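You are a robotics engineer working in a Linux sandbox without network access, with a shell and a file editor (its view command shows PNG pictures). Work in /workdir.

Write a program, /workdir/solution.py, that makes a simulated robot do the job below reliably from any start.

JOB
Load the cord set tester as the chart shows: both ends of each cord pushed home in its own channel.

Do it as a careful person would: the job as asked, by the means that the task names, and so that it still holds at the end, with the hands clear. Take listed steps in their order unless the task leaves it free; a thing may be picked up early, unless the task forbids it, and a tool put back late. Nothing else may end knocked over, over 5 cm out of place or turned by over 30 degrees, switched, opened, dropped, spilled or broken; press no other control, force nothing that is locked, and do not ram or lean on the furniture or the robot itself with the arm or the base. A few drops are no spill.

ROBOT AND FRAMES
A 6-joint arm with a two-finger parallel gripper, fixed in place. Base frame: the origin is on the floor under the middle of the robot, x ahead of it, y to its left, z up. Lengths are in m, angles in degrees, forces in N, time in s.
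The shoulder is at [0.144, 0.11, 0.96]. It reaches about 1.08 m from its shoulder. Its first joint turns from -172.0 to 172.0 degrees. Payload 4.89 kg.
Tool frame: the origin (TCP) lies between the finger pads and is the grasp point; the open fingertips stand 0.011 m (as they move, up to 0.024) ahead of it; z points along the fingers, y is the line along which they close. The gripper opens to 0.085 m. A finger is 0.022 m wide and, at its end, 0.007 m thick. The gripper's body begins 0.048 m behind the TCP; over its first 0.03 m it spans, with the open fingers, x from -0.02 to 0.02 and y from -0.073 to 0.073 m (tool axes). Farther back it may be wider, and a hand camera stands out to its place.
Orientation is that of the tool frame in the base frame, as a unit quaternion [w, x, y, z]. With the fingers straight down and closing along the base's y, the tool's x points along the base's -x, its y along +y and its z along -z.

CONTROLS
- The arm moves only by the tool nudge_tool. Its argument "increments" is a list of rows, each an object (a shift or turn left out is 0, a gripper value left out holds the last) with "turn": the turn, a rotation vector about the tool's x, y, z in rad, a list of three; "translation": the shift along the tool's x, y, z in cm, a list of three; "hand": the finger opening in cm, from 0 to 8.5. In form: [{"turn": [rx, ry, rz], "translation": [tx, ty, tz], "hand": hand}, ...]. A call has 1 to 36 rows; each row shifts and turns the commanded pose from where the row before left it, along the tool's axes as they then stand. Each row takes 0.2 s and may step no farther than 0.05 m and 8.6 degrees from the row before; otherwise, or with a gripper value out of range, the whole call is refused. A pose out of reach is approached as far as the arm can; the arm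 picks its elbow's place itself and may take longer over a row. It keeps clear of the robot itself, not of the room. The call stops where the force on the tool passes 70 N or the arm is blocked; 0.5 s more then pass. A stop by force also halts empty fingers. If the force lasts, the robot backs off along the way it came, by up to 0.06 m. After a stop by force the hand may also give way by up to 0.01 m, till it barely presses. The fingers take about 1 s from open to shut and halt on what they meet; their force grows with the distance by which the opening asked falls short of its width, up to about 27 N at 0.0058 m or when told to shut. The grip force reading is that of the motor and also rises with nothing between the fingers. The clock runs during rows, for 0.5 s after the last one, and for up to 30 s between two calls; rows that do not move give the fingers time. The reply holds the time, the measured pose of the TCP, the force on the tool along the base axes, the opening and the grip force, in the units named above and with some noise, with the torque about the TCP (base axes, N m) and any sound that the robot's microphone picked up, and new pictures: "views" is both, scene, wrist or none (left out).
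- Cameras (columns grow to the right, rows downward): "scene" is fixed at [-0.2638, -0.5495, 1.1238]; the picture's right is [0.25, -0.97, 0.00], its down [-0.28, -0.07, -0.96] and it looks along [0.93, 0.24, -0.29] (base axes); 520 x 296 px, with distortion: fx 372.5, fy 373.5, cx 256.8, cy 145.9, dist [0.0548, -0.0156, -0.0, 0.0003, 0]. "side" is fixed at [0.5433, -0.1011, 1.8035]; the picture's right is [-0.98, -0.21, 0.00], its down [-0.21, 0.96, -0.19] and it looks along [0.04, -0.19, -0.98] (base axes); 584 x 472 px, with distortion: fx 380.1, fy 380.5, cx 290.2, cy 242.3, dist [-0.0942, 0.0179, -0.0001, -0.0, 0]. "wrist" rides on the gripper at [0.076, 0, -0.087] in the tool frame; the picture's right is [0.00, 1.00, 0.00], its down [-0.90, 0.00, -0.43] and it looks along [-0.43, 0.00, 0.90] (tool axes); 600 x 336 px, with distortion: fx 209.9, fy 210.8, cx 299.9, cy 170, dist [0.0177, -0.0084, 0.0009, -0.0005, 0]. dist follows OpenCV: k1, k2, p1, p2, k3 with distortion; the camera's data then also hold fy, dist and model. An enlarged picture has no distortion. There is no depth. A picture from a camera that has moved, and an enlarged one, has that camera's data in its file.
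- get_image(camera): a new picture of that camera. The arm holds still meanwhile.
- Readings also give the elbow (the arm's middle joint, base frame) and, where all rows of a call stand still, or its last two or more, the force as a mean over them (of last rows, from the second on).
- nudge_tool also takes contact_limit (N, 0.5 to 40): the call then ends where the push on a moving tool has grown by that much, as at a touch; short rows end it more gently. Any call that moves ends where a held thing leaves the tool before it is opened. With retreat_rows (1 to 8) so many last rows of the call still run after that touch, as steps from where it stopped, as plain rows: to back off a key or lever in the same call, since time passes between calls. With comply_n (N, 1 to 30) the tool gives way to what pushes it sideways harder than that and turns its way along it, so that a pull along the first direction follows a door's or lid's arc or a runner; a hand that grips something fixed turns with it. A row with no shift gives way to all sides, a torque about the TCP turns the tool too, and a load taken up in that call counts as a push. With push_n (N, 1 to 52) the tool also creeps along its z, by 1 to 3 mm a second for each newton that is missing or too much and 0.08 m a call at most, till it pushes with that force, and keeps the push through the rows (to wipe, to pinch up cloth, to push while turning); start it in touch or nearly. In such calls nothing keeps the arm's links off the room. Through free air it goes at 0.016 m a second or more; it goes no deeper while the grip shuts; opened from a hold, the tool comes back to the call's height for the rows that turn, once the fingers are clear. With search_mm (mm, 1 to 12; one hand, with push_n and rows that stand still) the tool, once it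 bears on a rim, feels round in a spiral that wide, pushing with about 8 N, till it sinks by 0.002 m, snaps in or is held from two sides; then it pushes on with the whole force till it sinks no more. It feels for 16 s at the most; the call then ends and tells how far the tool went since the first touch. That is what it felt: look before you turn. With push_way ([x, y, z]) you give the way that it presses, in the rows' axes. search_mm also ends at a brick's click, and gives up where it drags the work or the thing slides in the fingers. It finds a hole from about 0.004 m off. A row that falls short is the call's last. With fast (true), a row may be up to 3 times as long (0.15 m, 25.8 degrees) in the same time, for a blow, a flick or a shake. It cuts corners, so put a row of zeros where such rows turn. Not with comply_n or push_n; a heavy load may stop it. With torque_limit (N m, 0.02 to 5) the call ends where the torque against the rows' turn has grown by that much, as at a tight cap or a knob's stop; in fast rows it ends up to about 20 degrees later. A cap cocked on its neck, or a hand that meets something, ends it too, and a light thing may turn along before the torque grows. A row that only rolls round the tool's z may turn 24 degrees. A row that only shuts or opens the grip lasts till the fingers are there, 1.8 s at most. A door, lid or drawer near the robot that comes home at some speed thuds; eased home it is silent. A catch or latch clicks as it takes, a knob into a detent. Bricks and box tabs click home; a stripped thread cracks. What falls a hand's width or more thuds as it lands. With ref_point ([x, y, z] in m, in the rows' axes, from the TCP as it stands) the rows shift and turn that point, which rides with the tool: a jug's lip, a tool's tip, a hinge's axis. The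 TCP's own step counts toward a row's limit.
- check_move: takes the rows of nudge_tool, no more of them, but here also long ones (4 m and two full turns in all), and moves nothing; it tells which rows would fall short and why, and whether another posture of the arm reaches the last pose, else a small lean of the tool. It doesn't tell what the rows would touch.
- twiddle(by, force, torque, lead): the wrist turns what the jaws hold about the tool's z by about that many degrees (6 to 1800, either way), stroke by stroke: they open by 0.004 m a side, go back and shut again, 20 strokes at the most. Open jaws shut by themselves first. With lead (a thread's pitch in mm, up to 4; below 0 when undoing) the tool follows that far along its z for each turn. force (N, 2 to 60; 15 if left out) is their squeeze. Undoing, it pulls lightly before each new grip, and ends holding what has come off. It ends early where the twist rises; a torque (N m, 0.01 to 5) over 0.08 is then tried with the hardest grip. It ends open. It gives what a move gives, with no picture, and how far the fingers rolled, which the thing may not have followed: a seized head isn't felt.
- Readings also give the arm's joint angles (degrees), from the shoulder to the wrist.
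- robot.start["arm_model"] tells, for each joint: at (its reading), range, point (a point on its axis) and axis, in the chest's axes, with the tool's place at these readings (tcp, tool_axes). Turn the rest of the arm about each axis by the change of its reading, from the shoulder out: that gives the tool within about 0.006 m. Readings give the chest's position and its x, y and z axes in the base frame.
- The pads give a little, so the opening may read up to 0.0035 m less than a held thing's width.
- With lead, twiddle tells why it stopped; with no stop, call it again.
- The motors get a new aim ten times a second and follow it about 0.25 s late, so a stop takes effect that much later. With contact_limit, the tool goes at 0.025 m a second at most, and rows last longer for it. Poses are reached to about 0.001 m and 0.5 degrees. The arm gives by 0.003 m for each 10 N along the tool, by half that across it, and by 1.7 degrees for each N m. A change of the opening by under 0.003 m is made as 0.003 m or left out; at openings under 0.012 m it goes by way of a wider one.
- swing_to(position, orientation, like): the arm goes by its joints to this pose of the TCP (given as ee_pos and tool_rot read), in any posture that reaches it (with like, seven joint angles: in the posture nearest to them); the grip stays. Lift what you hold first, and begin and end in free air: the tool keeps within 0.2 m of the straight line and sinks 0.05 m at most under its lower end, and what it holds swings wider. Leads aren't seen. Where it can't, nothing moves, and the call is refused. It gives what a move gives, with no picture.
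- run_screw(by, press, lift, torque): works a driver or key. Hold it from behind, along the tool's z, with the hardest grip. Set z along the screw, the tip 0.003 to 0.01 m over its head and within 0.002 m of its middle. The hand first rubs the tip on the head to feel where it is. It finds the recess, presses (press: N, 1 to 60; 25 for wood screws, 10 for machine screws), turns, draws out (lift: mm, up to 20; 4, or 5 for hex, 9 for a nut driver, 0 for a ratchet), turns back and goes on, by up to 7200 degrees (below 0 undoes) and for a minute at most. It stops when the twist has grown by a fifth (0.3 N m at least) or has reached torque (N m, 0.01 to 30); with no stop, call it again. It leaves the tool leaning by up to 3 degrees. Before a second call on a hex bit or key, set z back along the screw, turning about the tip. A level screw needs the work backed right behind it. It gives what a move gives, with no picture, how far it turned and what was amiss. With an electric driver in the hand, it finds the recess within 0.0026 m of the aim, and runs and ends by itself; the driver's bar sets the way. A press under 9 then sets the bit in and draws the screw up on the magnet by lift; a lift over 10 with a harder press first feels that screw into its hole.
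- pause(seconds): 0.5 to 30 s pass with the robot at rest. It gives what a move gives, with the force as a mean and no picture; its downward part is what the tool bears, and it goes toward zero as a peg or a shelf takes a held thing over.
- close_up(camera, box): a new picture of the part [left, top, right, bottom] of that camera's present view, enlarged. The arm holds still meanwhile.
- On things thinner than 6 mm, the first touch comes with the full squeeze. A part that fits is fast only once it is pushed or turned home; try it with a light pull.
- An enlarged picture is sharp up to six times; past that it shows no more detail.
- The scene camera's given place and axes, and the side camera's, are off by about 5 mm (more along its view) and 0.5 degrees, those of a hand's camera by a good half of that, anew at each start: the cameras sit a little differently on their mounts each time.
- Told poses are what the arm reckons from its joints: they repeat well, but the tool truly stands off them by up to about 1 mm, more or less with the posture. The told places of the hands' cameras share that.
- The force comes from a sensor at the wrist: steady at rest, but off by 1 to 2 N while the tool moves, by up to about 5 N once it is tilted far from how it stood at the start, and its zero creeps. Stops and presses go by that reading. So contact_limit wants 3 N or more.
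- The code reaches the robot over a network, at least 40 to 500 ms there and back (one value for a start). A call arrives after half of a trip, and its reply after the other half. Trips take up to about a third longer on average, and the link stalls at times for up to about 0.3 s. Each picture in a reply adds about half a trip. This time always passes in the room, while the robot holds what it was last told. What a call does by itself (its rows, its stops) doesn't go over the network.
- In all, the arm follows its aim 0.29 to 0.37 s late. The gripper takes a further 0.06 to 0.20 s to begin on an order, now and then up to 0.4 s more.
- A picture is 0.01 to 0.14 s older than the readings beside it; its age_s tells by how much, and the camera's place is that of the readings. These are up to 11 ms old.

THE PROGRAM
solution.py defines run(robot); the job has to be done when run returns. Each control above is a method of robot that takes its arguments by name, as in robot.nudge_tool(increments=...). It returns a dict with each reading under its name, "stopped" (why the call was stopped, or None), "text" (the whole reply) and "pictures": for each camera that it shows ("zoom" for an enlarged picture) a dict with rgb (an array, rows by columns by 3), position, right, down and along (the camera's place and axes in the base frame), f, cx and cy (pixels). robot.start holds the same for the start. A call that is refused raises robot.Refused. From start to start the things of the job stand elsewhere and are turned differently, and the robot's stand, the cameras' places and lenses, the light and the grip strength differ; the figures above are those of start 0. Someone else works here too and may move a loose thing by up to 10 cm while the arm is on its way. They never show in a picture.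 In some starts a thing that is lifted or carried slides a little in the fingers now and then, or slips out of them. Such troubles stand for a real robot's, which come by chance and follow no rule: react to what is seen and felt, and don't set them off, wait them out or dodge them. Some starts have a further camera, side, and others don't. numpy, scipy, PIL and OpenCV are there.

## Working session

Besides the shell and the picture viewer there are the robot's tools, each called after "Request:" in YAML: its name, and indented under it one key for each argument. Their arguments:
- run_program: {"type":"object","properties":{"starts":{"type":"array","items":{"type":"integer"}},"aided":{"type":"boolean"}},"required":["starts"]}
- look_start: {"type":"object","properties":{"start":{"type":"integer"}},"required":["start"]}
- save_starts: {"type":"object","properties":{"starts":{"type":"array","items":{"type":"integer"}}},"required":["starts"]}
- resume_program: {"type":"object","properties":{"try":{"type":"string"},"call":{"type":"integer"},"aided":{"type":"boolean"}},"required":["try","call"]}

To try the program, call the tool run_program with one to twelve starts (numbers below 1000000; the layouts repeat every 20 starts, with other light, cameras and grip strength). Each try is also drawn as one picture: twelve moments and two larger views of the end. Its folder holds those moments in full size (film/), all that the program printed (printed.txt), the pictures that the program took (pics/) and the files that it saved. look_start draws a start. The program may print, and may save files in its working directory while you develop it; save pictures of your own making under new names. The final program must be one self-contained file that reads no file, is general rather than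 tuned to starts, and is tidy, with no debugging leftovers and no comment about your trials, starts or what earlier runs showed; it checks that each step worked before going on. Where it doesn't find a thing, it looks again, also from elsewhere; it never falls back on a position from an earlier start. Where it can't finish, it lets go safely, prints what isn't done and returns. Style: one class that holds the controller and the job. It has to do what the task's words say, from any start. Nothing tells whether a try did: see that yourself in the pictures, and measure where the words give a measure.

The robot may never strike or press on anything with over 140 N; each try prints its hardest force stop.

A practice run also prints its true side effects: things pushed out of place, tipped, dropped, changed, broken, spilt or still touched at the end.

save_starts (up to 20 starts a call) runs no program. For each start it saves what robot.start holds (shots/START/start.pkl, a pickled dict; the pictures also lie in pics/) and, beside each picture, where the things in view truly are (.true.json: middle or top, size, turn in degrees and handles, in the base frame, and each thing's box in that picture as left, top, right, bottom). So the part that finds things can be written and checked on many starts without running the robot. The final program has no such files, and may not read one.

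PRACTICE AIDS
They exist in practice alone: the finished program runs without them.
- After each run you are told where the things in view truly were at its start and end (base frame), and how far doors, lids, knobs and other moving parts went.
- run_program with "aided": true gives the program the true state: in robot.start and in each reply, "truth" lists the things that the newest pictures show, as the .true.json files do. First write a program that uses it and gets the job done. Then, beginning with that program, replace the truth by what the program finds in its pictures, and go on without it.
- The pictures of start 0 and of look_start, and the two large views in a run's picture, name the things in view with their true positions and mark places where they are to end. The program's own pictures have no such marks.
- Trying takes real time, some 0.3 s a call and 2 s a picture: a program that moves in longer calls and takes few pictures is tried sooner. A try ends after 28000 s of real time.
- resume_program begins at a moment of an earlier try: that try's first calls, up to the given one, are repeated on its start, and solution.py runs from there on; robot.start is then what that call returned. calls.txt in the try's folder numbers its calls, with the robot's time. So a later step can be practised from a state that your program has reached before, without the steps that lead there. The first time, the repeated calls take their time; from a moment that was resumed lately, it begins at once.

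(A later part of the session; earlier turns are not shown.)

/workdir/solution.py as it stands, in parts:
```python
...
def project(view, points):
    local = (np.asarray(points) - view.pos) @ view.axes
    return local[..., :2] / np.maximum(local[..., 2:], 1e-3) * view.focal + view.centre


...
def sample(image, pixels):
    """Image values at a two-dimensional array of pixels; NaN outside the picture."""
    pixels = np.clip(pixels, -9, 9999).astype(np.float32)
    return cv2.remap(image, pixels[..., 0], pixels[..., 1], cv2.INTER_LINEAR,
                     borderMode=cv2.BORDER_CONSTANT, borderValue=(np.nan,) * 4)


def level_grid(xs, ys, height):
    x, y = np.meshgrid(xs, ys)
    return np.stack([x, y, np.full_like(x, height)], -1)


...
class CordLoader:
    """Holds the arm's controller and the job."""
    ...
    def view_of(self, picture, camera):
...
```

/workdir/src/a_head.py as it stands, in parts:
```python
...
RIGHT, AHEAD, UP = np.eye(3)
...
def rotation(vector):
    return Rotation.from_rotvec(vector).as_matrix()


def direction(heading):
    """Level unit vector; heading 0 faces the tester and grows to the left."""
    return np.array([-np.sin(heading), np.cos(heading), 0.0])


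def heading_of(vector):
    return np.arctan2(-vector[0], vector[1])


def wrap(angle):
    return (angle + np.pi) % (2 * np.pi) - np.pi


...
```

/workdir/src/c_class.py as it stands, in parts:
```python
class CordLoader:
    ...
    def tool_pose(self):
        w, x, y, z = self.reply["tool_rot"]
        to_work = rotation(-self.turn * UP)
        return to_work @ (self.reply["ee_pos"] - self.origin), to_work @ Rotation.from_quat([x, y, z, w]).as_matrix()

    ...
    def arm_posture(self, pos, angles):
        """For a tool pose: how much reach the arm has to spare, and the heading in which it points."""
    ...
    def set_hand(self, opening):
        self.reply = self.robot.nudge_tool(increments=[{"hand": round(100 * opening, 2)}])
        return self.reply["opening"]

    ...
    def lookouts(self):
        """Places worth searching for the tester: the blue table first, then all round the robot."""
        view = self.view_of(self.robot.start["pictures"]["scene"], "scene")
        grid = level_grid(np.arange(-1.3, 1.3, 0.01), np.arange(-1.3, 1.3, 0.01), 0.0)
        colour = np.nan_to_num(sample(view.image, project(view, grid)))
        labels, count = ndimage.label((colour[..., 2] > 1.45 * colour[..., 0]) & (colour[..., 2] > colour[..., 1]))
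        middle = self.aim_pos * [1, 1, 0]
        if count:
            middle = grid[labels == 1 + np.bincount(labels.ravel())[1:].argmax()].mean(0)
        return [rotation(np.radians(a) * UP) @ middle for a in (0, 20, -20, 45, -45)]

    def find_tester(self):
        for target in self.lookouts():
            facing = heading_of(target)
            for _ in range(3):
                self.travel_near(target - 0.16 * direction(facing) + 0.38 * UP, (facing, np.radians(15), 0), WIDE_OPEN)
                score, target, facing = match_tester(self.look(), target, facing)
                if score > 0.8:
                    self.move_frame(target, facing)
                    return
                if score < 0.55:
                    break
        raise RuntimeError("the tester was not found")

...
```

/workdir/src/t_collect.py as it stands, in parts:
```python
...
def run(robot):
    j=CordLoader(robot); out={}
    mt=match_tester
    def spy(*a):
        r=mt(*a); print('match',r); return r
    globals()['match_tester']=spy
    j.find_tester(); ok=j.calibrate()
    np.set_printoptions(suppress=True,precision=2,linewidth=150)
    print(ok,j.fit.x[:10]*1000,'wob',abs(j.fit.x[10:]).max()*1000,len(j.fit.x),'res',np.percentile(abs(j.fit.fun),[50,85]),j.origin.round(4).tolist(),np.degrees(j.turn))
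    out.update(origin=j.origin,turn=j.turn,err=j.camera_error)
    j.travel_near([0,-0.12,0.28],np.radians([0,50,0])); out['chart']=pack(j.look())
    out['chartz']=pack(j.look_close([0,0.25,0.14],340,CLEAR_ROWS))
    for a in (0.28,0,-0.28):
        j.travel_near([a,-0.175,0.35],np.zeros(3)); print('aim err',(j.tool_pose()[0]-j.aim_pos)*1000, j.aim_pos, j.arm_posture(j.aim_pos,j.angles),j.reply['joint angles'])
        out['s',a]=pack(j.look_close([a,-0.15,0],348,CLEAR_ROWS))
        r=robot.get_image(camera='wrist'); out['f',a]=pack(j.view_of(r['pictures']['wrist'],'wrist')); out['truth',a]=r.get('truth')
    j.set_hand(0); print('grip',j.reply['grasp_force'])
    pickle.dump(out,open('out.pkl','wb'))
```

```bash
cd /workdir && cat > tmp/chk_look.py <<'EOF'
import sys,pickle,json,numpy as np
sys.path.insert(0,'.')
import solution as S
from scipy import ndimage
for s in range(40):
    st=pickle.load(open(f'shots/{s}/start.pkl','rb'))
    class R: start=st
    j=S.CordLoader(R)
    import glob
    tr=None
    for f in glob.glob(f'shots/{s}/pics/*.true.json'):
        t=json.load(open(f))
        if s==0 and 'side' in f: print(json.dumps(t)[:600])
        L=t if isinstance(t,list) else t.get('things',t)
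        for o in L:
            if 'tester' in o['name']: tr=o
    view = j.view_of(st["pictures"]["scene"], "scene")
    grid = S.level_grid(np.arange(-1.3, 1.3, 0.01), np.arange(-1.3, 1.3, 0.01), 0.0)
    c = np.nan_to_num(S.sample(view.image, S.project(view, grid)))
    m=(c[..., 2] > 1.45 * c[..., 0]) & (c[..., 2] > c[..., 1])&(np.hypot(grid[...,0],grid[...,1])<1.2)
    p=np.array(tr.get('middle',tr.get('top')))
    print(s,p[:2].round(2),tr.get('turn'),np.median(grid[m],0)[:2].round(2),grid[m].mean(0)[:2].round(2),m.sum(),np.round(st['ee_pos'],2),np.degrees(j.angles[0]).round())
EOF
python3 tmp/chk_look.py
```

```text
{"time_s": 0.0, "things": [{"name": "white cord", "centre": [0.51, -0.268, 0.744], "corners": [[0.552, -0.344, 0.748], [0.589, -0.302, 0.749], [0.488, -0.209, 0.742], [0.452, -0.245, 0.742]], "top_z": 0.749, "box": [289, 230, 333, 276]}, {"name": "white plug", "centre": [0.612, -0.317, 0.749], "size": [0.024, 0.018, 0.058], "yaw": -124.0, "tilt": 90, "foot_top_z": [0.74, 0.758], "box": [274, 225, 290, 242]}, {"name": "white connector", "centre": [0.572, -0.362, 0.748], "size": [0.021, 0.016, 0.057], "yaw": -132.0, "tilt": 90, "foot_top_z": [0.74, 0.756], "box": [292, 213, 307, 231]}, {"name": Traceback (most recent call last):
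  File "/workdir/tmp/chk_look.py", line 21, in <module>
    p=np.array(tr.get('middle',tr.get('top')))
               ^^^^^^
AttributeError: 'NoneType' object has no attribute 'get'
```

```bash
cd /workdir && python3 - <<'EOF'
import json
for c in ('side','wrist','scene'):
    t=json.load(open(f'shots/0/pics/000_{c}.true.json')) if __import__('os').path.exists(f'shots/0/pics/000_{c}.true.json') else None
    print(c)
    if t:
        for o in t['things']: print('  ',{k:v for k,v in o.items() if k not in('corners','box')})
EOF
ls shots/0/pics
```

```text
side
   {'name': 'white cord', 'centre': [0.51, -0.268, 0.744], 'top_z': 0.749}
   {'name': 'white plug', 'centre': [0.612, -0.317, 0.749], 'size': [0.024, 0.018, 0.058], 'yaw': -124.0, 'tilt': 90, 'foot_top_z': [0.74, 0.758]}
   {'name': 'white connector', 'centre': [0.572, -0.362, 0.748], 'size': [0.021, 0.016, 0.057], 'yaw': -132.0, 'tilt': 90, 'foot_top_z': [0.74, 0.756]}
   {'name': 'orange cord', 'centre': [0.454, -0.36, 0.744], 'top_z': 0.749}
   {'name': 'orange plug', 'centre': [0.533, -0.44, 0.749], 'size': [0.024, 0.018, 0.058], 'yaw': -149.0, 'tilt': 90, 'foot_top_z': [0.74, 0.758]}
   {'name': 'orange connector', 'centre': [0.481, -0.469, 0.748], 'size': [0.021, 0.016, 0.057], 'yaw': -157.0, 'tilt': 90, 'foot_top_z': [0.74, 0.756]}
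   {'name': 'black cord', 'centre': [0.647, -0.02, 0.742], 'top_z': 0.749}
   {'name': 'black plug', 'centre': [0.755, -0.054, 0.749], 'size': [0.024, 0.018, 0.058], 'yaw': -115.0, 'tilt': 90, 'foot_top_z': [0.74, 0.758]}
   {'name': 'black connector', 'centre': [0.722, -0.105, 0.748], 'size': [0.021, 0.016, 0.057], 'yaw': -123.0, 'tilt': 90, 'foot_top_z': [0.74, 0.756]}
   {'name': 'red cord', 'centre': [0.303, -0.486, 0.744], 'top_z': 0.749}
   {'name': 'red plug', 'centre': [0.409, -0.524, 0.749], 'size': [0.024, 0.018, 0.058], 'yaw': -116.0, 'tilt': 90, 'foot_top_z': [0.74, 0.758]}
   {'name': 'red connector', 'centre': [0.374, -0.573, 0.748], 'size': [0.021, 0.016, 0.057], 'yaw': -124.0, 'tilt': 90, 'foot_top_z': [0.74, 0.756]}
   {'name': 'yellow cord', 'centre': [0.663, -0.182, 0.744], 'top_z': 0.749}
   {'name': 'yellow plug', 'centre': [0.745, -0.261, 0.749], 'size': [0.024, 0.018, 0.058], 'yaw': -150.0, 'tilt': 90, 'foot_top_z': [0.74, 0.758]}
   {'name': 'yellow connector', 'centre': [0.693, -0.291, 0.748], 'size': [0.021, 0.016, 0.057], 'yaw': -158.0, 'tilt': 90, 'foot_top_z': [0.74, 0.756]}
wrist
   {'name': 'white cord', 'centre': [0.51, -0.268, 0.744], 'top_z': 0.749}
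   {'name': 'white plug', 'centre': [0.612, -0.317, 0.749], 'size': [0.024, 0.018, 0.058], 'yaw': -124.0, 'tilt': 90, 'foot_top_z': [0.74, 0.758]}
   {'name': 'white connector', 'centre': [0.572, -0.362, 0.748], 'size': [0.021, 0.016, 0.057], 'yaw': -132.0, 'tilt': 90, 'foot_top_z': [0.74, 0.756]}
   {'name': 'orange cord', 'centre': [0.454, -0.36, 0.744], 'top_z': 0.749}
   {'name': 'orange plug', 'centre': [0.533, -0.44, 0.749], 'size': [0.024, 0.018, 0.058], 'yaw': -149.0, 'tilt': 90, 'foot_top_z': [0.74, 0.758]}
   {'name': 'orange connector', 'centre': [0.481, -0.469, 0.748], 'size': [0.021, 0.016, 0.057], 'yaw': -157.0, 'tilt': 90, 'foot_top_z': [0.74, 0.756]}
   {'name': 'black cord', 'centre': [0.647, -0.02, 0.742], 'top_z': 0.749}
   {'name': 'black plug', 'centre': [0.755, -0.054, 0.749], 'size': [0.024, 0.018, 0.058], 'yaw': -115.0, 'tilt': 90, 'foot_top_z': [0.74, 0.758]}
   {'name': 'black connector', 'centre': [0.722, -0.105, 0.748], 'size': [0.021, 0.016, 0.057], 'yaw': -123.0, 'tilt': 90, 'foot_top_z': [0.74, 0.756]}
   {'name': 'red cord', 'centre': [0.303, -0.486, 0.744], 'top_z': 0.749}
   {'name': 'red plug', 'centre': [0.409, -0.524, 0.749], 'size': [0.024, 0.018, 0.058], 'yaw': -116.0, 'tilt': 90, 'foot_top_z': [0.74, 0.758]}
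   {'name': 'red connector', 'centre': [0.374, -0.573, 0.748], 'size': [0.021, 0.016, 0.057], 'yaw': -124.0, 'tilt': 90, 'foot_top_z': [0.74, 0.756]}
   {'name': 'yellow cord', 'centre': [0.663, -0.182, 0.744], 'top_z': 0.749}
   {'name': 'yellow plug', 'centre': [0.745, -0.261, 0.749], 'size': [0.024, 0.018, 0.058], 'yaw': -150.0, 'tilt': 90, 'foot_top_z': [0.74, 0.758]}
   {'name': 'yellow connector', 'centre': [0.693, -0.291, 0.748], 'size': [0.021, 0.016, 0.057], 'yaw': -158.0, 'tilt': 90, 'foot_top_z': [0.74, 0.756]}
scene
   {'name': 'white cord', 'centre': [0.51, -0.268, 0.744], 'top_z': 0.749}
   {'name': 'white plug', 'centre': [0.612, -0.317, 0.749], 'size': [0.024, 0.018, 0.058], 'yaw': -124.0, 'tilt': 90, 'foot_top_z': [0.74, 0.758]}
   {'name': 'white connector', 'centre': [0.572, -0.362, 0.748], 'size': [0.021, 0.016, 0.057], 'yaw': -132.0, 'tilt': 90, 'foot_top_z': [0.74, 0.756]}
   {'name': 'orange cord', 'centre': [0.454, -0.36, 0.744], 'top_z': 0.749}
   {'name': 'orange plug', 'centre': [0.533, -0.44, 0.749], 'size': [0.024, 0.018, 0.058], 'yaw': -149.0, 'tilt': 90, 'foot_top_z': [0.74, 0.758]}
   {'name': 'orange connector', 'centre': [0.481, -0.469, 0.748], 'size': [0.021, 0.016, 0.057], 'yaw': -157.0, 'tilt': 90, 'foot_top_z': [0.74, 0.756]}
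   {'name': 'black cord', 'centre': [0.647, -0.02, 0.742], 'top_z': 0.749}
   {'name': 'black plug', 'centre': [0.755, -0.054, 0.749], 'size': [0.024, 0.018, 0.058], 'yaw': -115.0, 'tilt': 90, 'foot_top_z': [0.74, 0.758]}
   {'name': 'black connector', 'centre': [0.722, -0.105, 0.748], 'size': [0.021, 0.016, 0.057], 'yaw': -123.0, 'tilt': 90, 'foot_top_z': [0.74, 0.756]}
   {'name': 'red cord', 'centre': [0.303, -0.486, 0.744], 'top_z': 0.749}
   {'name': 'red plug', 'centre': [0.409, -0.524, 0.749], 'size': [0.024, 0.018, 0.058], 'yaw': -116.0, 'tilt': 90, 'foot_top_z': [0.74, 0.758]}
   {'name': 'red connector', 'centre': [0.374, -0.573, 0.748], 'size': [0.021, 0.016, 0.057], 'yaw': -124.0, 'tilt': 90, 'foot_top_z': [0.74, 0.756]}
   {'name': 'yellow cord', 'centre': [0.663, -0.182, 0.744], 'top_z': 0.749}
   {'name': 'yellow plug', 'centre': [0.745, -0.261, 0.749], 'size': [0.024, 0.018, 0.058], 'yaw': -150.0, 'tilt': 90, 'foot_top_z': [0.74, 0.758]}
   {'name': 'yellow connector', 'centre': [0.693, -0.291, 0.748], 'size': [0.021, 0.016, 0.057], 'yaw': -158.0, 'tilt': 90, 'foot_top_z': [0.74, 0.756]}
000_scene.json
000_scene.png
000_scene.true.json
000_side.json
000_side.png
000_side.true.json
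000_wrist.json
000_wrist.png
000_wrist.true.json
```

```bash
cd /workdir && cat > tmp/chk_look.py <<'EOF'
import sys,pickle,json,numpy as np,glob
sys.path.insert(0,'.')
import solution as S
from scipy import ndimage
for s in range(40):
    st=pickle.load(open(f'shots/{s}/start.pkl','rb'))
    class R: start=st
    j=S.CordLoader(R)
    t=json.load(open(f'shots/{s}/pics/000_side.true.json'))['things']
    p=np.mean([o['centre'] for o in t if 'plug' in o['name'] or 'conn' in o['name']],0)
    view = j.view_of(st["pictures"]["scene"], "scene")
    grid = S.level_grid(np.arange(-1.3, 1.3, 0.01), np.arange(-1.3, 1.3, 0.01), 0.0)
    c = np.nan_to_num(S.sample(view.image, S.project(view, grid)))
    m=(c[..., 2] > 1.45 * c[..., 0]) & (c[..., 2] > c[..., 1])&(np.hypot(grid[...,0],grid[...,1])<1.2)
    print(s,p[:2].round(2),np.median(grid[m],0)[:2].round(2),grid[m].mean(0)[:2].round(2),m.sum(),np.round(st['ee_pos'],2),np.degrees(j.angles[0]).round())
EOF
python3 tmp/chk_look.py
```

```text
0 [ 0.59 -0.34] [ 0.67 -0.3 ] [ 0.69 -0.32] 3980 [ 0.48 -0.15  1.08] -90.0
1 [ 0.48 -0.45] [ 0.56 -0.37] [ 0.58 -0.41] 3963 [ 0.16 -0.46  1.05] -90.0
2 [ 0.68 -0.39] [ 0.69 -0.36] [ 0.72 -0.4 ] 3140 [ 0.38 -0.34  1.12] -90.0
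3 [ 0.54 -0.26] [ 0.61 -0.21] [ 0.62 -0.22] 4688 [ 0.31 -0.37  1.03] -90.0
4 [ 0.55 -0.32] [ 0.6  -0.26] [ 0.63 -0.29] 3799 [ 0.44 -0.39  1.06] -90.0
5 [ 0.6  -0.34] [ 0.63 -0.31] [ 0.64 -0.35] 3455 [ 0.59 -0.2   1.06] -90.0
6 [ 0.43 -0.36] [ 0.52 -0.31] [ 0.55 -0.34] 4793 [0.56 0.04 1.07] -90.0
7 [ 0.6  -0.35] [ 0.59 -0.42] [ 0.6  -0.37] 4249 [ 0.29 -0.57  1.02] -90.0
8 [ 0.53 -0.33] [ 0.58 -0.28] [ 0.61 -0.32] 4432 [0.61 0.14 1.05] -90.0
9 [ 0.43 -0.42] [ 0.54 -0.35] [ 0.55 -0.37] 4383 [ 0.42 -0.12  1.04] -90.0
10 [ 0.49 -0.4 ] [ 0.54 -0.35] [ 0.57 -0.39] 4131 [ 0.35 -0.46  1.07] -90.0
11 [ 0.57 -0.27] [ 0.65 -0.25] [ 0.66 -0.28] 4187 [ 0.41 -0.16  1.11] -90.0
12 [ 0.57 -0.42] [ 0.58 -0.35] [ 0.61 -0.39] 4009 [ 0.15 -0.42  1.09] -90.0
13 [ 0.48 -0.45] [ 0.58 -0.4 ] [ 0.6  -0.44] 3848 [ 0.36 -0.43  1.06] -90.0
14 [ 0.66 -0.34] [ 0.68 -0.3 ] [ 0.7  -0.34] 3496 [ 0.63 -0.06  1.08] -90.0
15 [ 0.65 -0.36] [ 0.68 -0.33] [ 0.7  -0.37] 3705 [ 0.45 -0.27  1.01] -90.0
16 [ 0.52 -0.37] [ 0.58 -0.3 ] [ 0.62 -0.33] 4412 [ 0.49 -0.4   1.03] -90.0
17 [ 0.49 -0.48] [ 0.53 -0.43] [ 0.56 -0.46] 4123 [ 0.26 -0.48  1.12] -90.0
18 [ 0.64 -0.36] [ 0.67 -0.33] [ 0.68 -0.36] 3680 [ 0.55 -0.21  1.05] -90.0
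19 [ 0.52 -0.43] [ 0.59 -0.35] [ 0.6  -0.38] 3862 [ 0.16 -0.43  1.06] -90.0
20 [ 0.59 -0.34] [ 0.64 -0.33] [ 0.66 -0.36] 3895 [ 0.51 -0.26  1.08] -90.0
21 [ 0.48 -0.45] [ 0.53 -0.39] [ 0.54 -0.43] 3130 [ 0.6  -0.03  1.06] -90.0
22 [ 0.68 -0.39] [ 0.7  -0.35] [ 0.73 -0.39] 3443 [ 0.55 -0.13  1.02] -90.0
23 [ 0.54 -0.26] [ 0.57 -0.25] [ 0.59 -0.27] 3798 [ 0.57 -0.26  1.05] -90.0
24 [ 0.55 -0.32] [ 0.6  -0.27] [ 0.64 -0.31] 4001 [ 0.5  -0.32  1.12] -90.0
25 [ 0.6  -0.34] [ 0.63 -0.32] [ 0.66 -0.36] 3950 [ 0.37 -0.5   1.06] -90.0
26 [ 0.43 -0.36] [ 0.51 -0.3 ] [ 0.55 -0.32] 4912 [ 0.57 -0.19  1.04] -90.0
27 [ 0.6  -0.35] [ 0.65 -0.31] [ 0.66 -0.34] 3145 [0.54 0.08 1.07] -90.0
28 [ 0.53 -0.33] [ 0.59 -0.28] [ 0.6  -0.31] 3427 [ 0.63 -0.11  1.11] -90.0
29 [ 0.43 -0.42] [ 0.55 -0.37] [ 0.55 -0.4 ] 4287 [ 0.02 -0.5   1.02] -90.0
30 [ 0.49 -0.4 ] [ 0.52 -0.33] [ 0.56 -0.32] 4669 [0.56 0.04 1.08] -90.0
31 [ 0.57 -0.27] [ 0.68 -0.21] [ 0.68 -0.22] 3612 [ 0.55 -0.05  1.09] -90.0
32 [ 0.57 -0.42] [ 0.63 -0.32] [ 0.66 -0.37] 3756 [ 0.44 -0.15  1.1 ] -90.0
33 [ 0.48 -0.45] [ 0.57 -0.4 ] [ 0.59 -0.44] 4006 [ 0.32 -0.43  1.01] -90.0
34 [ 0.66 -0.34] [ 0.69 -0.29] [ 0.72 -0.32] 3241 [0.52 0.06 1.12] -90.0
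35 [ 0.65 -0.36] [ 0.7  -0.29] [ 0.72 -0.32] 3505 [ 0.46 -0.28  1.02] -90.0
36 [ 0.52 -0.37] [ 0.55 -0.33] [ 0.58 -0.36] 3589 [ 0.38 -0.38  1.11] -90.0
37 [ 0.49 -0.48] [ 0.51 -0.45] [ 0.56 -0.47] 4272 [ 0.52 -0.22  1.04] -90.0
38 [ 0.64 -0.36] [ 0.66 -0.35] [ 0.67 -0.37] 3654 [ 0.34 -0.38  1.11] -90.0
39 [ 0.52 -0.43] [ 0.58 -0.37] [ 0.59 -0.4 ] 3913 [ 0.06 -0.56  1.02] -90.0
```

```bash
cd /workdir && python3 - <<'EOF'
import re
p='src/c_class.py'; s=open(p).read()
old=s[s.index("        labels, count = ndimage.label((colour"):s.index("        return [rotation(np.radians(a) * UP) @ middle")]
new='''        blue = (colour[..., 2] > 1.45 * colour[..., 0]) & (colour[..., 2] > colour[..., 1])
        blue &= np.linalg.norm(grid, axis=2) < 1.2
        middle = grid[blue].mean(0) if blue.sum() > 300 else self.aim_pos * [1, 1, 0]
'''
s=s.replace(old,new)
s=s.replace("            facing = heading_of(target)\n","            facing = self.angles[0] + wrap(heading_of(target) - self.angles[0])\n")
open(p,'w').write(s)
EOF
cat src/a_head.py src/c_class.py src/t_collect.py > solution.py
```

```text
(no output)
```

Request:
run_program:
  starts: [0,1,2]
  aided: true

```text
start 0: the program ran to its end; ended at 40 s after 29 calls; force stops 0; side effects: none; picture: runs/008_start0/film.png
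truly, at the start (base frame, m): white cord middle [0.51, -0.268, 0.744]; white plug middle [0.612, -0.317, 0.749], turned -124.0 degrees; white connector middle [0.572, -0.362, 0.748], turned -132.0 degrees; orange cord middle [0.454, -0.36, 0.744]; orange plug middle [0.533, -0.44, 0.749], turned -149.0 degrees; orange connector middle [0.481, -0.469, 0.748], turned -157.0 degrees; black cord middle [0.647, -0.02, 0.742]; black plug middle [0.755, -0.054, 0.749], turned -115.0 degrees; black connector middle [0.722, -0.105, 0.748], turned -123.0 degrees; red cord middle [0.303, -0.486, 0.744]; red plug middle [0.409, -0.524, 0.749], turned -116.0 degrees; red connector middle [0.374, -0.573, 0.748], turned -124.0 degrees; yellow cord middle [0.663, -0.182, 0.744]; yellow plug middle [0.745, -0.261, 0.749], turned -150.0 degrees; yellow connector middle [0.693, -0.291, 0.748], turned -158.0 degrees
truly, at the end (base frame, m): white cord middle [0.51, -0.268, 0.744]; white plug middle [0.612, -0.317, 0.749], turned -124.0 degrees; white connector middle [0.572, -0.362, 0.748], turned -132.0 degrees; orange cord middle [0.454, -0.36, 0.744]; orange plug middle [0.533, -0.44, 0.749], turned -149.0 degrees; orange connector middle [0.481, -0.469, 0.748], turned -157.0 degrees; black cord middle [0.647, -0.02, 0.742]; black plug middle [0.755, -0.054, 0.749], turned -115.0 degrees; black connector middle [0.722, -0.105, 0.748], turned -123.0 degrees; red cord middle [0.303, -0.486, 0.744]; red plug middle [0.409, -0.524, 0.749], turned -116.0 degrees; red connector middle [0.374, -0.573, 0.748], turned -124.0 degrees; yellow cord middle [0.663, -0.182, 0.744]; yellow plug middle [0.745, -0.261, 0.749], turned -150.0 degrees; yellow connector middle [0.693, -0.291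, 0.748], turned -158.0 degrees
match (0.6032666563987732, array([ 0.68972462, -0.39625967,  0.        ]), np.float64(-2.365351138411459))
match (0.8291614055633545, array([ 0.68833076, -0.3920103 ,  0.        ]), np.float64(-2.360987815281473))
True [-1.8   0.43 -0.43  5.33  2.21  1.92  0.5   3.64  1.12 -1.5 ] wob 0.1193894592424788 28 res [0.27 0.93] [0.6899, -0.3911, 0.7396] -134.96922030921252
aim err [-0.38  0.11  0.19] [ 0.28 -0.17  0.35] (np.float64(0.2591896904159323), np.float64(-0.4434543158206672)) [-70.5, 7.2, 0.0, 90.0, 97.1, 89.6, -25.7]
aim err [-0.21  0.7  -0.47] [-0.   -0.17  0.35] (np.float64(0.24799807447317268), np.float64(0.06241804737406284)) [-41.3, 9.5, 0.0, 87.5, 96.7, 90.2, 3.5]
aim err [-0.3   0.43 -0.63] [-0.28 -0.17  0.35] (np.float64(0.13554320755245575), np.float64(0.4960122638907054)) [-16.5, 28.8, 0.0, 61.5, 90.0, 90.2, 28.9]
grip 18.8

start 1: the program ran to its end; ended at 49 s after 31 calls; force stops 0; side effects: none; picture: runs/008_start1/film.png
truly, at the start (base frame, m): white cord middle [0.425, -0.362, 0.744]; white plug middle [0.508, -0.438, 0.749], turned -141.0 degrees; white connector middle [0.457, -0.47, 0.748], turned -149.0 degrees; orange cord middle [0.291, -0.506, 0.744]; orange plug middle [0.404, -0.512, 0.749], turned -107.0 degrees; orange connector middle [0.385, -0.569, 0.748], turned -115.0 degrees; black cord middle [0.626, -0.096, 0.744]; black plug middle [0.689, -0.19, 0.749], turned -153.0 degrees; black connector middle [0.632, -0.209, 0.748], turned -161.0 degrees; red cord middle [0.236, -0.605, 0.744]; red plug middle [0.319, -0.681, 0.749], turned -139.0 degrees; red connector middle [0.268, -0.713, 0.748], turned -146.0 degrees; yellow cord middle [0.485, -0.277, 0.744];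 yellow plug middle [0.592, -0.313, 0.749], turned -125.0 degrees; yellow connector middle [0.559, -0.363, 0.748], turned -133.0 degrees
truly, at the end (base frame, m): white cord middle [0.425, -0.362, 0.744]; white plug middle [0.508, -0.438, 0.749], turned -141.0 degrees; white connector middle [0.457, -0.47, 0.748], turned -149.0 degrees; orange cord middle [0.291, -0.506, 0.744]; orange plug middle [0.404, -0.512, 0.749], turned -107.0 degrees; orange connector middle [0.385, -0.569, 0.748], turned -115.0 degrees; black cord middle [0.626, -0.096, 0.744]; black plug middle [0.689, -0.19, 0.749], turned -153.0 degrees; black connector middle [0.632, -0.209, 0.748], turned -161.0 degrees; red cord middle [0.236, -0.605, 0.744]; red plug middle [0.319, -0.681, 0.749], turned -139.0 degrees; red connector middle [0.268, -0.713, 0.748], turned -146.0 degrees; yellow cord middle [0.485, -0.277, 0.744]; yellow plug middle [0.592, -0.313, 0.749], turned -125.0 degrees; yellow connector middle [0.559, -0.363, 0.748], turned -133.0 degrees
match (0.5389816761016846, array([ 0.58375986, -0.50080871,  0.        ]), np.float64(-2.358415982150756))
match (0.656176745891571, array([ 0.58235798, -0.50028746,  0.        ]), np.float64(-2.358415982150756))
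match (0.8202043175697327, array([ 0.58377533, -0.49887639,  0.        ]), np.float64(-2.358415982150756))
True [-0.5  -0.72 -0.31  2.94 -0.25  1.46 -0.86  2.23 -0.74 -1.43] wob 0.13681031275283587 28 res [0.31 0.78] [0.5836, -0.498, 0.7397] -134.95865840426362
aim err [-0.35 -0.3   0.01] [ 0.28 -0.18  0.35] (np.float64(0.22014331762931783), np.float64(-0.6698382658986326)) [-83.4, 13.9, 0.0, 82.1, 95.9, 89.8, -38.5]
aim err [-0.51  0.12  0.07] [-0.   -0.17  0.35] (np.float64(0.2675117751938081), np.float64(-0.2149327631443781)) [-57.1, 5.8, 0.0, 91.7, 97.6, 90.3, -12.1]
aim err [ 0.89  0.12 -0.39] [-0.28 -0.17  0.35] (np.float64(0.207085438033762), np.float64(0.2806221672839324)) [-28.9, 16.1, 0.0, 79.3, 95.4, 90.1, 16.0]
grip 20.4

start 2: the program ran to its end; ended at 40 s after 31 calls; force stops 0; side effects: none; picture: runs/008_start2/film.png
truly, at the start (base frame, m): white cord middle [0.644, -0.323, 0.744]; white plug middle [0.726, -0.4, 0.749], turned -142.0 degrees; white connector middle [0.675, -0.431, 0.748], turned -150.0 degrees; orange cord middle [0.536, -0.426, 0.744]; orange plug middle [0.64, -0.47, 0.749], turned -127.0 degrees; orange connector middle [0.602, -0.517, 0.748], turned -135.0 degrees; black cord middle [0.714, -0.08, 0.742]; black plug middle [0.813, -0.135, 0.749], turned -126.0 degrees; black connector middle [0.77, -0.177, 0.748], turned -134.0 degrees; red cord middle [0.409, -0.548, 0.744]; red plug middle [0.515, -0.585, 0.749], turned -116.0 degrees; red connector middle [0.48, -0.634, 0.748], turned -124.0 degrees; yellow cord middle [0.711, -0.213, 0.744]; yellow plug middle [0.813, -0.263, 0.749], turned -132.0 degrees; yellow connector middle [0.773, -0.308, 0.748], turned -140.0 degrees
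truly, at the end (base frame, m): white cord middle [0.644, -0.323, 0.744]; white plug middle [0.726, -0.4, 0.749], turned -142.0 degrees; white connector middle [0.675, -0.431, 0.748], turned -150.0 degrees; orange cord middle [0.536, -0.426, 0.744]; orange plug middle [0.64, -0.47, 0.749], turned -127.0 degrees; orange connector middle [0.602, -0.517, 0.748], turned -135.0 degrees; black cord middle [0.714, -0.08, 0.742]; black plug middle [0.813, -0.135, 0.749], turned -126.0 degrees; black connector middle [0.77, -0.177, 0.748], turned -134.0 degrees; red cord middle [0.409, -0.548, 0.744]; red plug middle [0.515, -0.585, 0.749], turned -116.0 degrees; red connector middle [0.48, -0.634, 0.748], turned -124.0 degrees; yellow cord middle [0.711, -0.213, 0.744]; yellow plug middle [0.813, -0.263, 0.749], turned -132.0 degrees; yellow connector middle [0.773, -0.308, 0.748], turned -140.0 degrees
match (0.5130871534347534, array([ 0.68639626, -0.38989281,  0.        ]), np.float64(-2.354823915011864))
match (0.613391101360321, array([ 0.75778604, -0.47161703,  0.        ]), np.float64(-2.354823915011864))
match (0.8668876886367798, array([ 0.75634752, -0.46738257,  0.        ]), np.float64(-2.350460591881878))
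True [-5.39 -0.49 -0.6  -5.49  3.66  1.92  1.08  3.88 -1.42  5.23] wob 0.4557338216592185 28 res [0.49 1.15] [0.7598, -0.4632, 0.7394] -134.98618853237602
aim err [-0.32  0.36  0.29] [ 0.28 -0.17  0.35] (np.float64(0.17849197031752795), np.float64(-0.37804618470913715)) [-66.6, 21.2, 0.0, 72.3, 93.2, 90.0, -21.5]
aim err [-0.65  0.09 -0.55] [-0.   -0.17  0.35] (np.float64(0.1690358850819993), np.float64(0.050944855219472035)) [-41.9, 22.7, 0.0, 70.5, 93.3, 90.4, 3.2]
aim err [-0.22  0.08 -0.65] [-0.28 -0.18  0.35] (np.float64(0.06633759033174114), np.float64(0.4332840192525115)) [-20.1, 42.6, 0.0, 38.9, 81.5, 90.3, 25.1]
grip 18.4
```

```bash
cd /workdir && ls runs/008_start2/pics | head -40; cat runs/008_start2/calls.txt | cut -c1-150 | head -40; python3 - <<'EOF'
from PIL import Image
import glob
fs=sorted(glob.glob('runs/008_start2/pics/*.png'))
fs=[f for f in fs if 'scene' not in f and 'side' not in f][:12]
W=Image.new('RGB',(1800,336*4))
for i,f in enumerate(fs): W.paste(Image.open(f),((i%3)*600,(i//3)*336))
W.save('tmp/show.png')
EOF
```

```text
000_scene.json
000_scene.png
000_side.json
000_side.png
000_wrist.json
000_wrist.png
002_wrist.json
002_wrist.png
004_wrist.json
004_wrist.png
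007_wrist.json
007_wrist.png
010_zoom.json
010_zoom.png
012_zoom.json
012_zoom.png
015_zoom.json
015_zoom.png
017_zoom.json
017_zoom.png
019_zoom.json
019_zoom.png
022_zoom.json
022_zoom.png
024_wrist.json
024_wrist.png
025_zoom.json
025_zoom.png
028_zoom.json
028_zoom.png
029_wrist.json
029_wrist.png
031_zoom.json
031_zoom.png
032_wrist.json
032_wrist.png
035_zoom.json
035_zoom.png
036_wrist.json
036_wrist.png
1 2.0 s nudge_tool
2 2.2 s get_image
3 4.9 s nudge_tool
4 5.1 s get_image
5 8.1 s nudge_tool
6 8.3 s get_image
7 11.7 s nudge_tool
8 11.9 s close_up
9 14.9 s nudge_tool
10 15.1 s close_up
11 17.6 s nudge_tool
12 17.8 s close_up
13 19.8 s nudge_tool
14 20.0 s close_up
15 22.1 s nudge_tool
16 22.3 s close_up
17 25.3 s nudge_tool
18 25.4 s close_up
19 28.3 s nudge_tool
20 28.4 s get_image
21 28.7 s close_up
22 31.4 s nudge_tool
23 31.6 s close_up
24 31.9 s get_image
25 34.2 s nudge_tool
26 34.4 s close_up
27 34.6 s get_image
28 37.1 s nudge_tool
29 37.3 s close_up
30 37.6 s get_image
31 39.9 s nudge_tool
```

View /workdir/tmp/show.png

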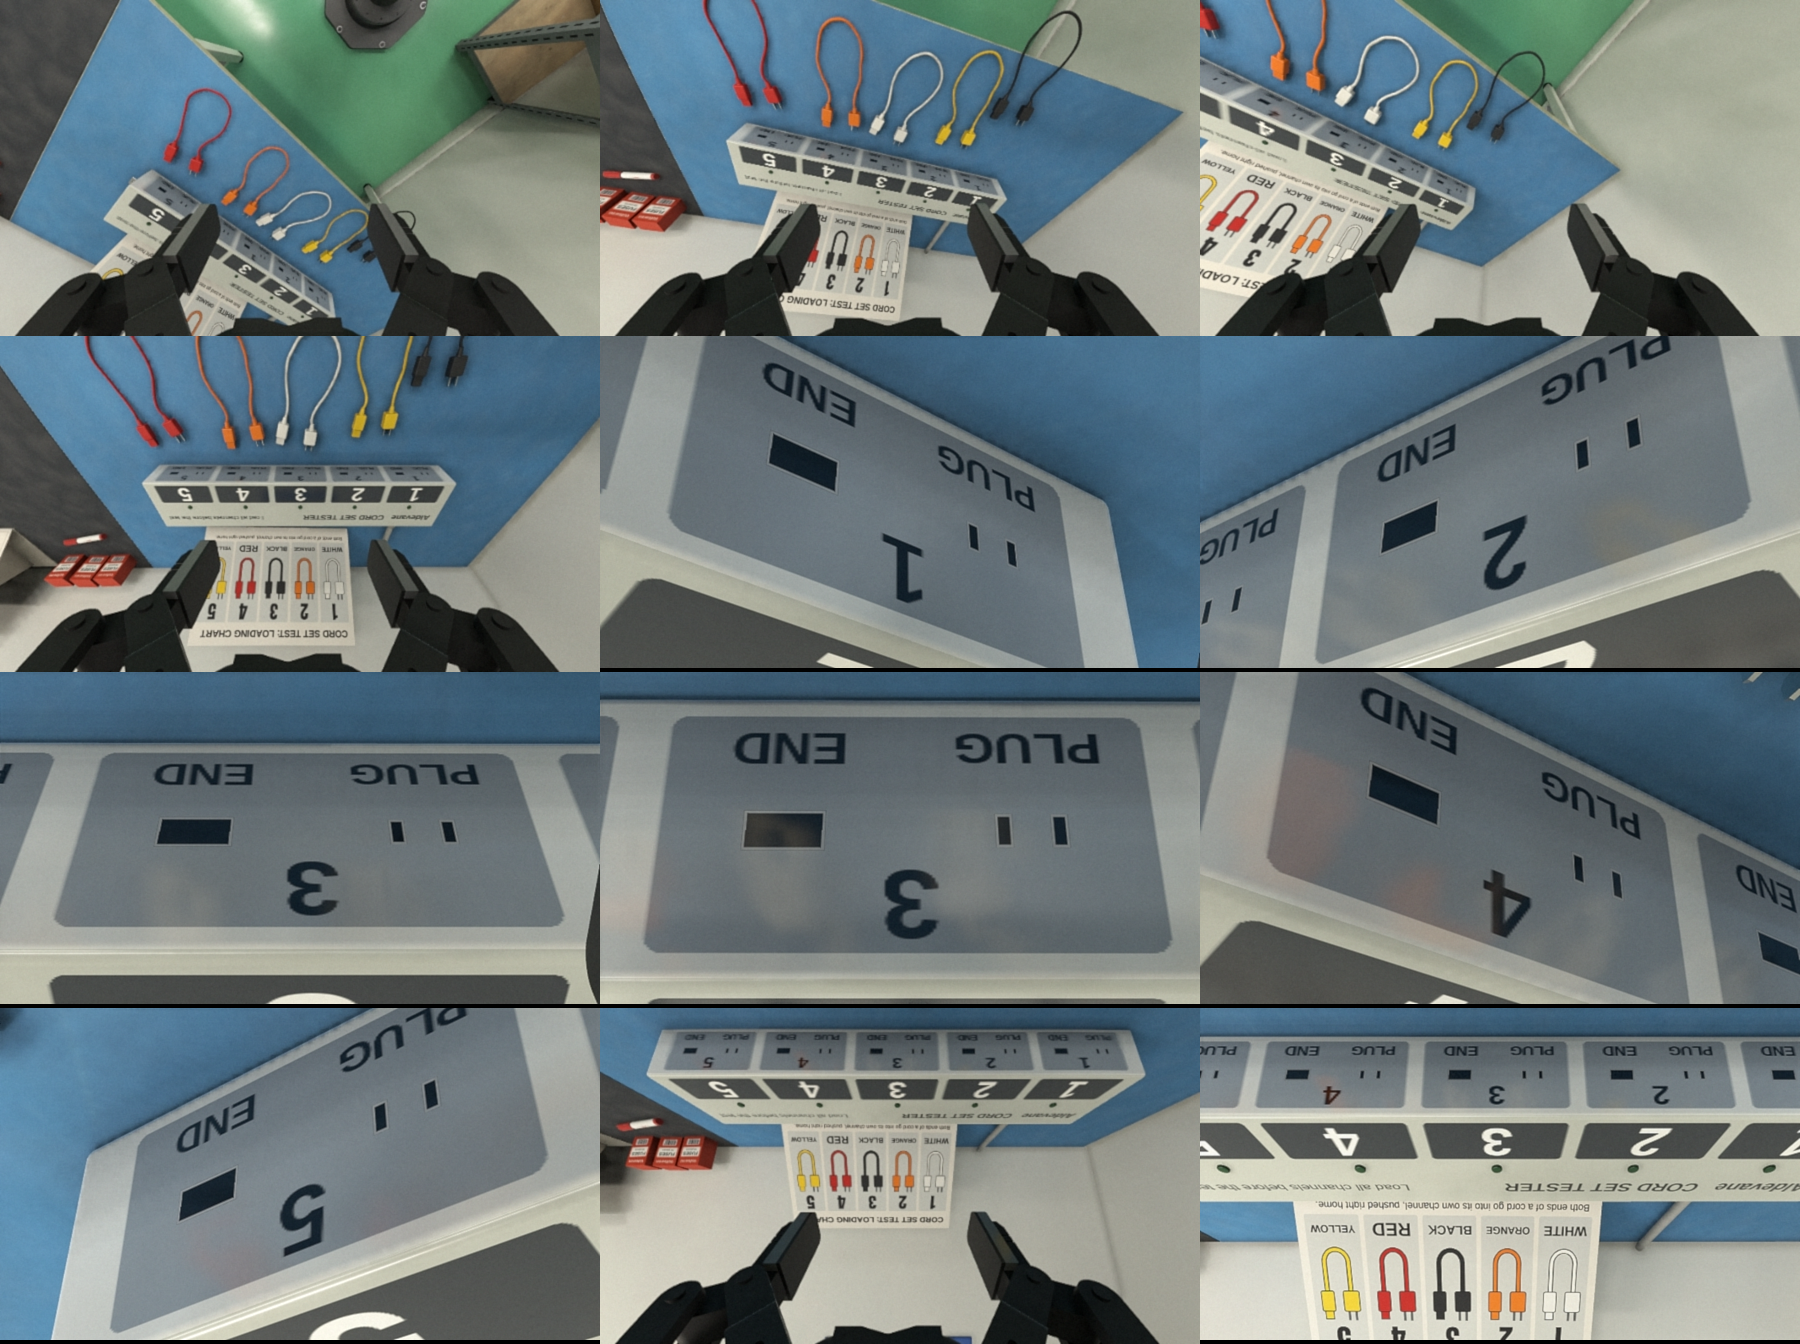

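```bash
cd /workdir && python3 - <<'EOF'
p='src/c_class.py'; s=open(p).read()
s=s.replace("target - 0.16 * direction(facing) + 0.38 * UP, (facing, np.radians(15), 0)","target - 0.10 * direction(facing) + 0.38 * UP, (facing, np.radians(25), 0)")
s=s.replace("if score > 0.8:","if score > 0.75:").replace("if score < 0.55:","if score < 0.45:")
open(p,'w').write(s)
p='src/t_collect.py'; s=open(p).read()
s=s.replace("np.radians([0,50,0])","np.radians([0,62,0])").replace("[0,0.25,0.14],340","[0,0.25,0.16],340")
s=s.replace("; print('aim err',(j.tool_pose()[0]-j.aim_pos)*1000, j.aim_pos, j.arm_posture(j.aim_pos,j.angles),j.reply['joint angles'])","")
s=s.replace("print('match',r)","print('match %.2f'%r[0],end=' ')")
s=s.replace("    j.set_hand(0); print('grip',j.reply['grasp_force'])\n","")
open(p,'w').write(s)
EOF
cat src/a_head.py src/c_class.py src/t_collect.py > solution.py
```

```text
(no output)
```

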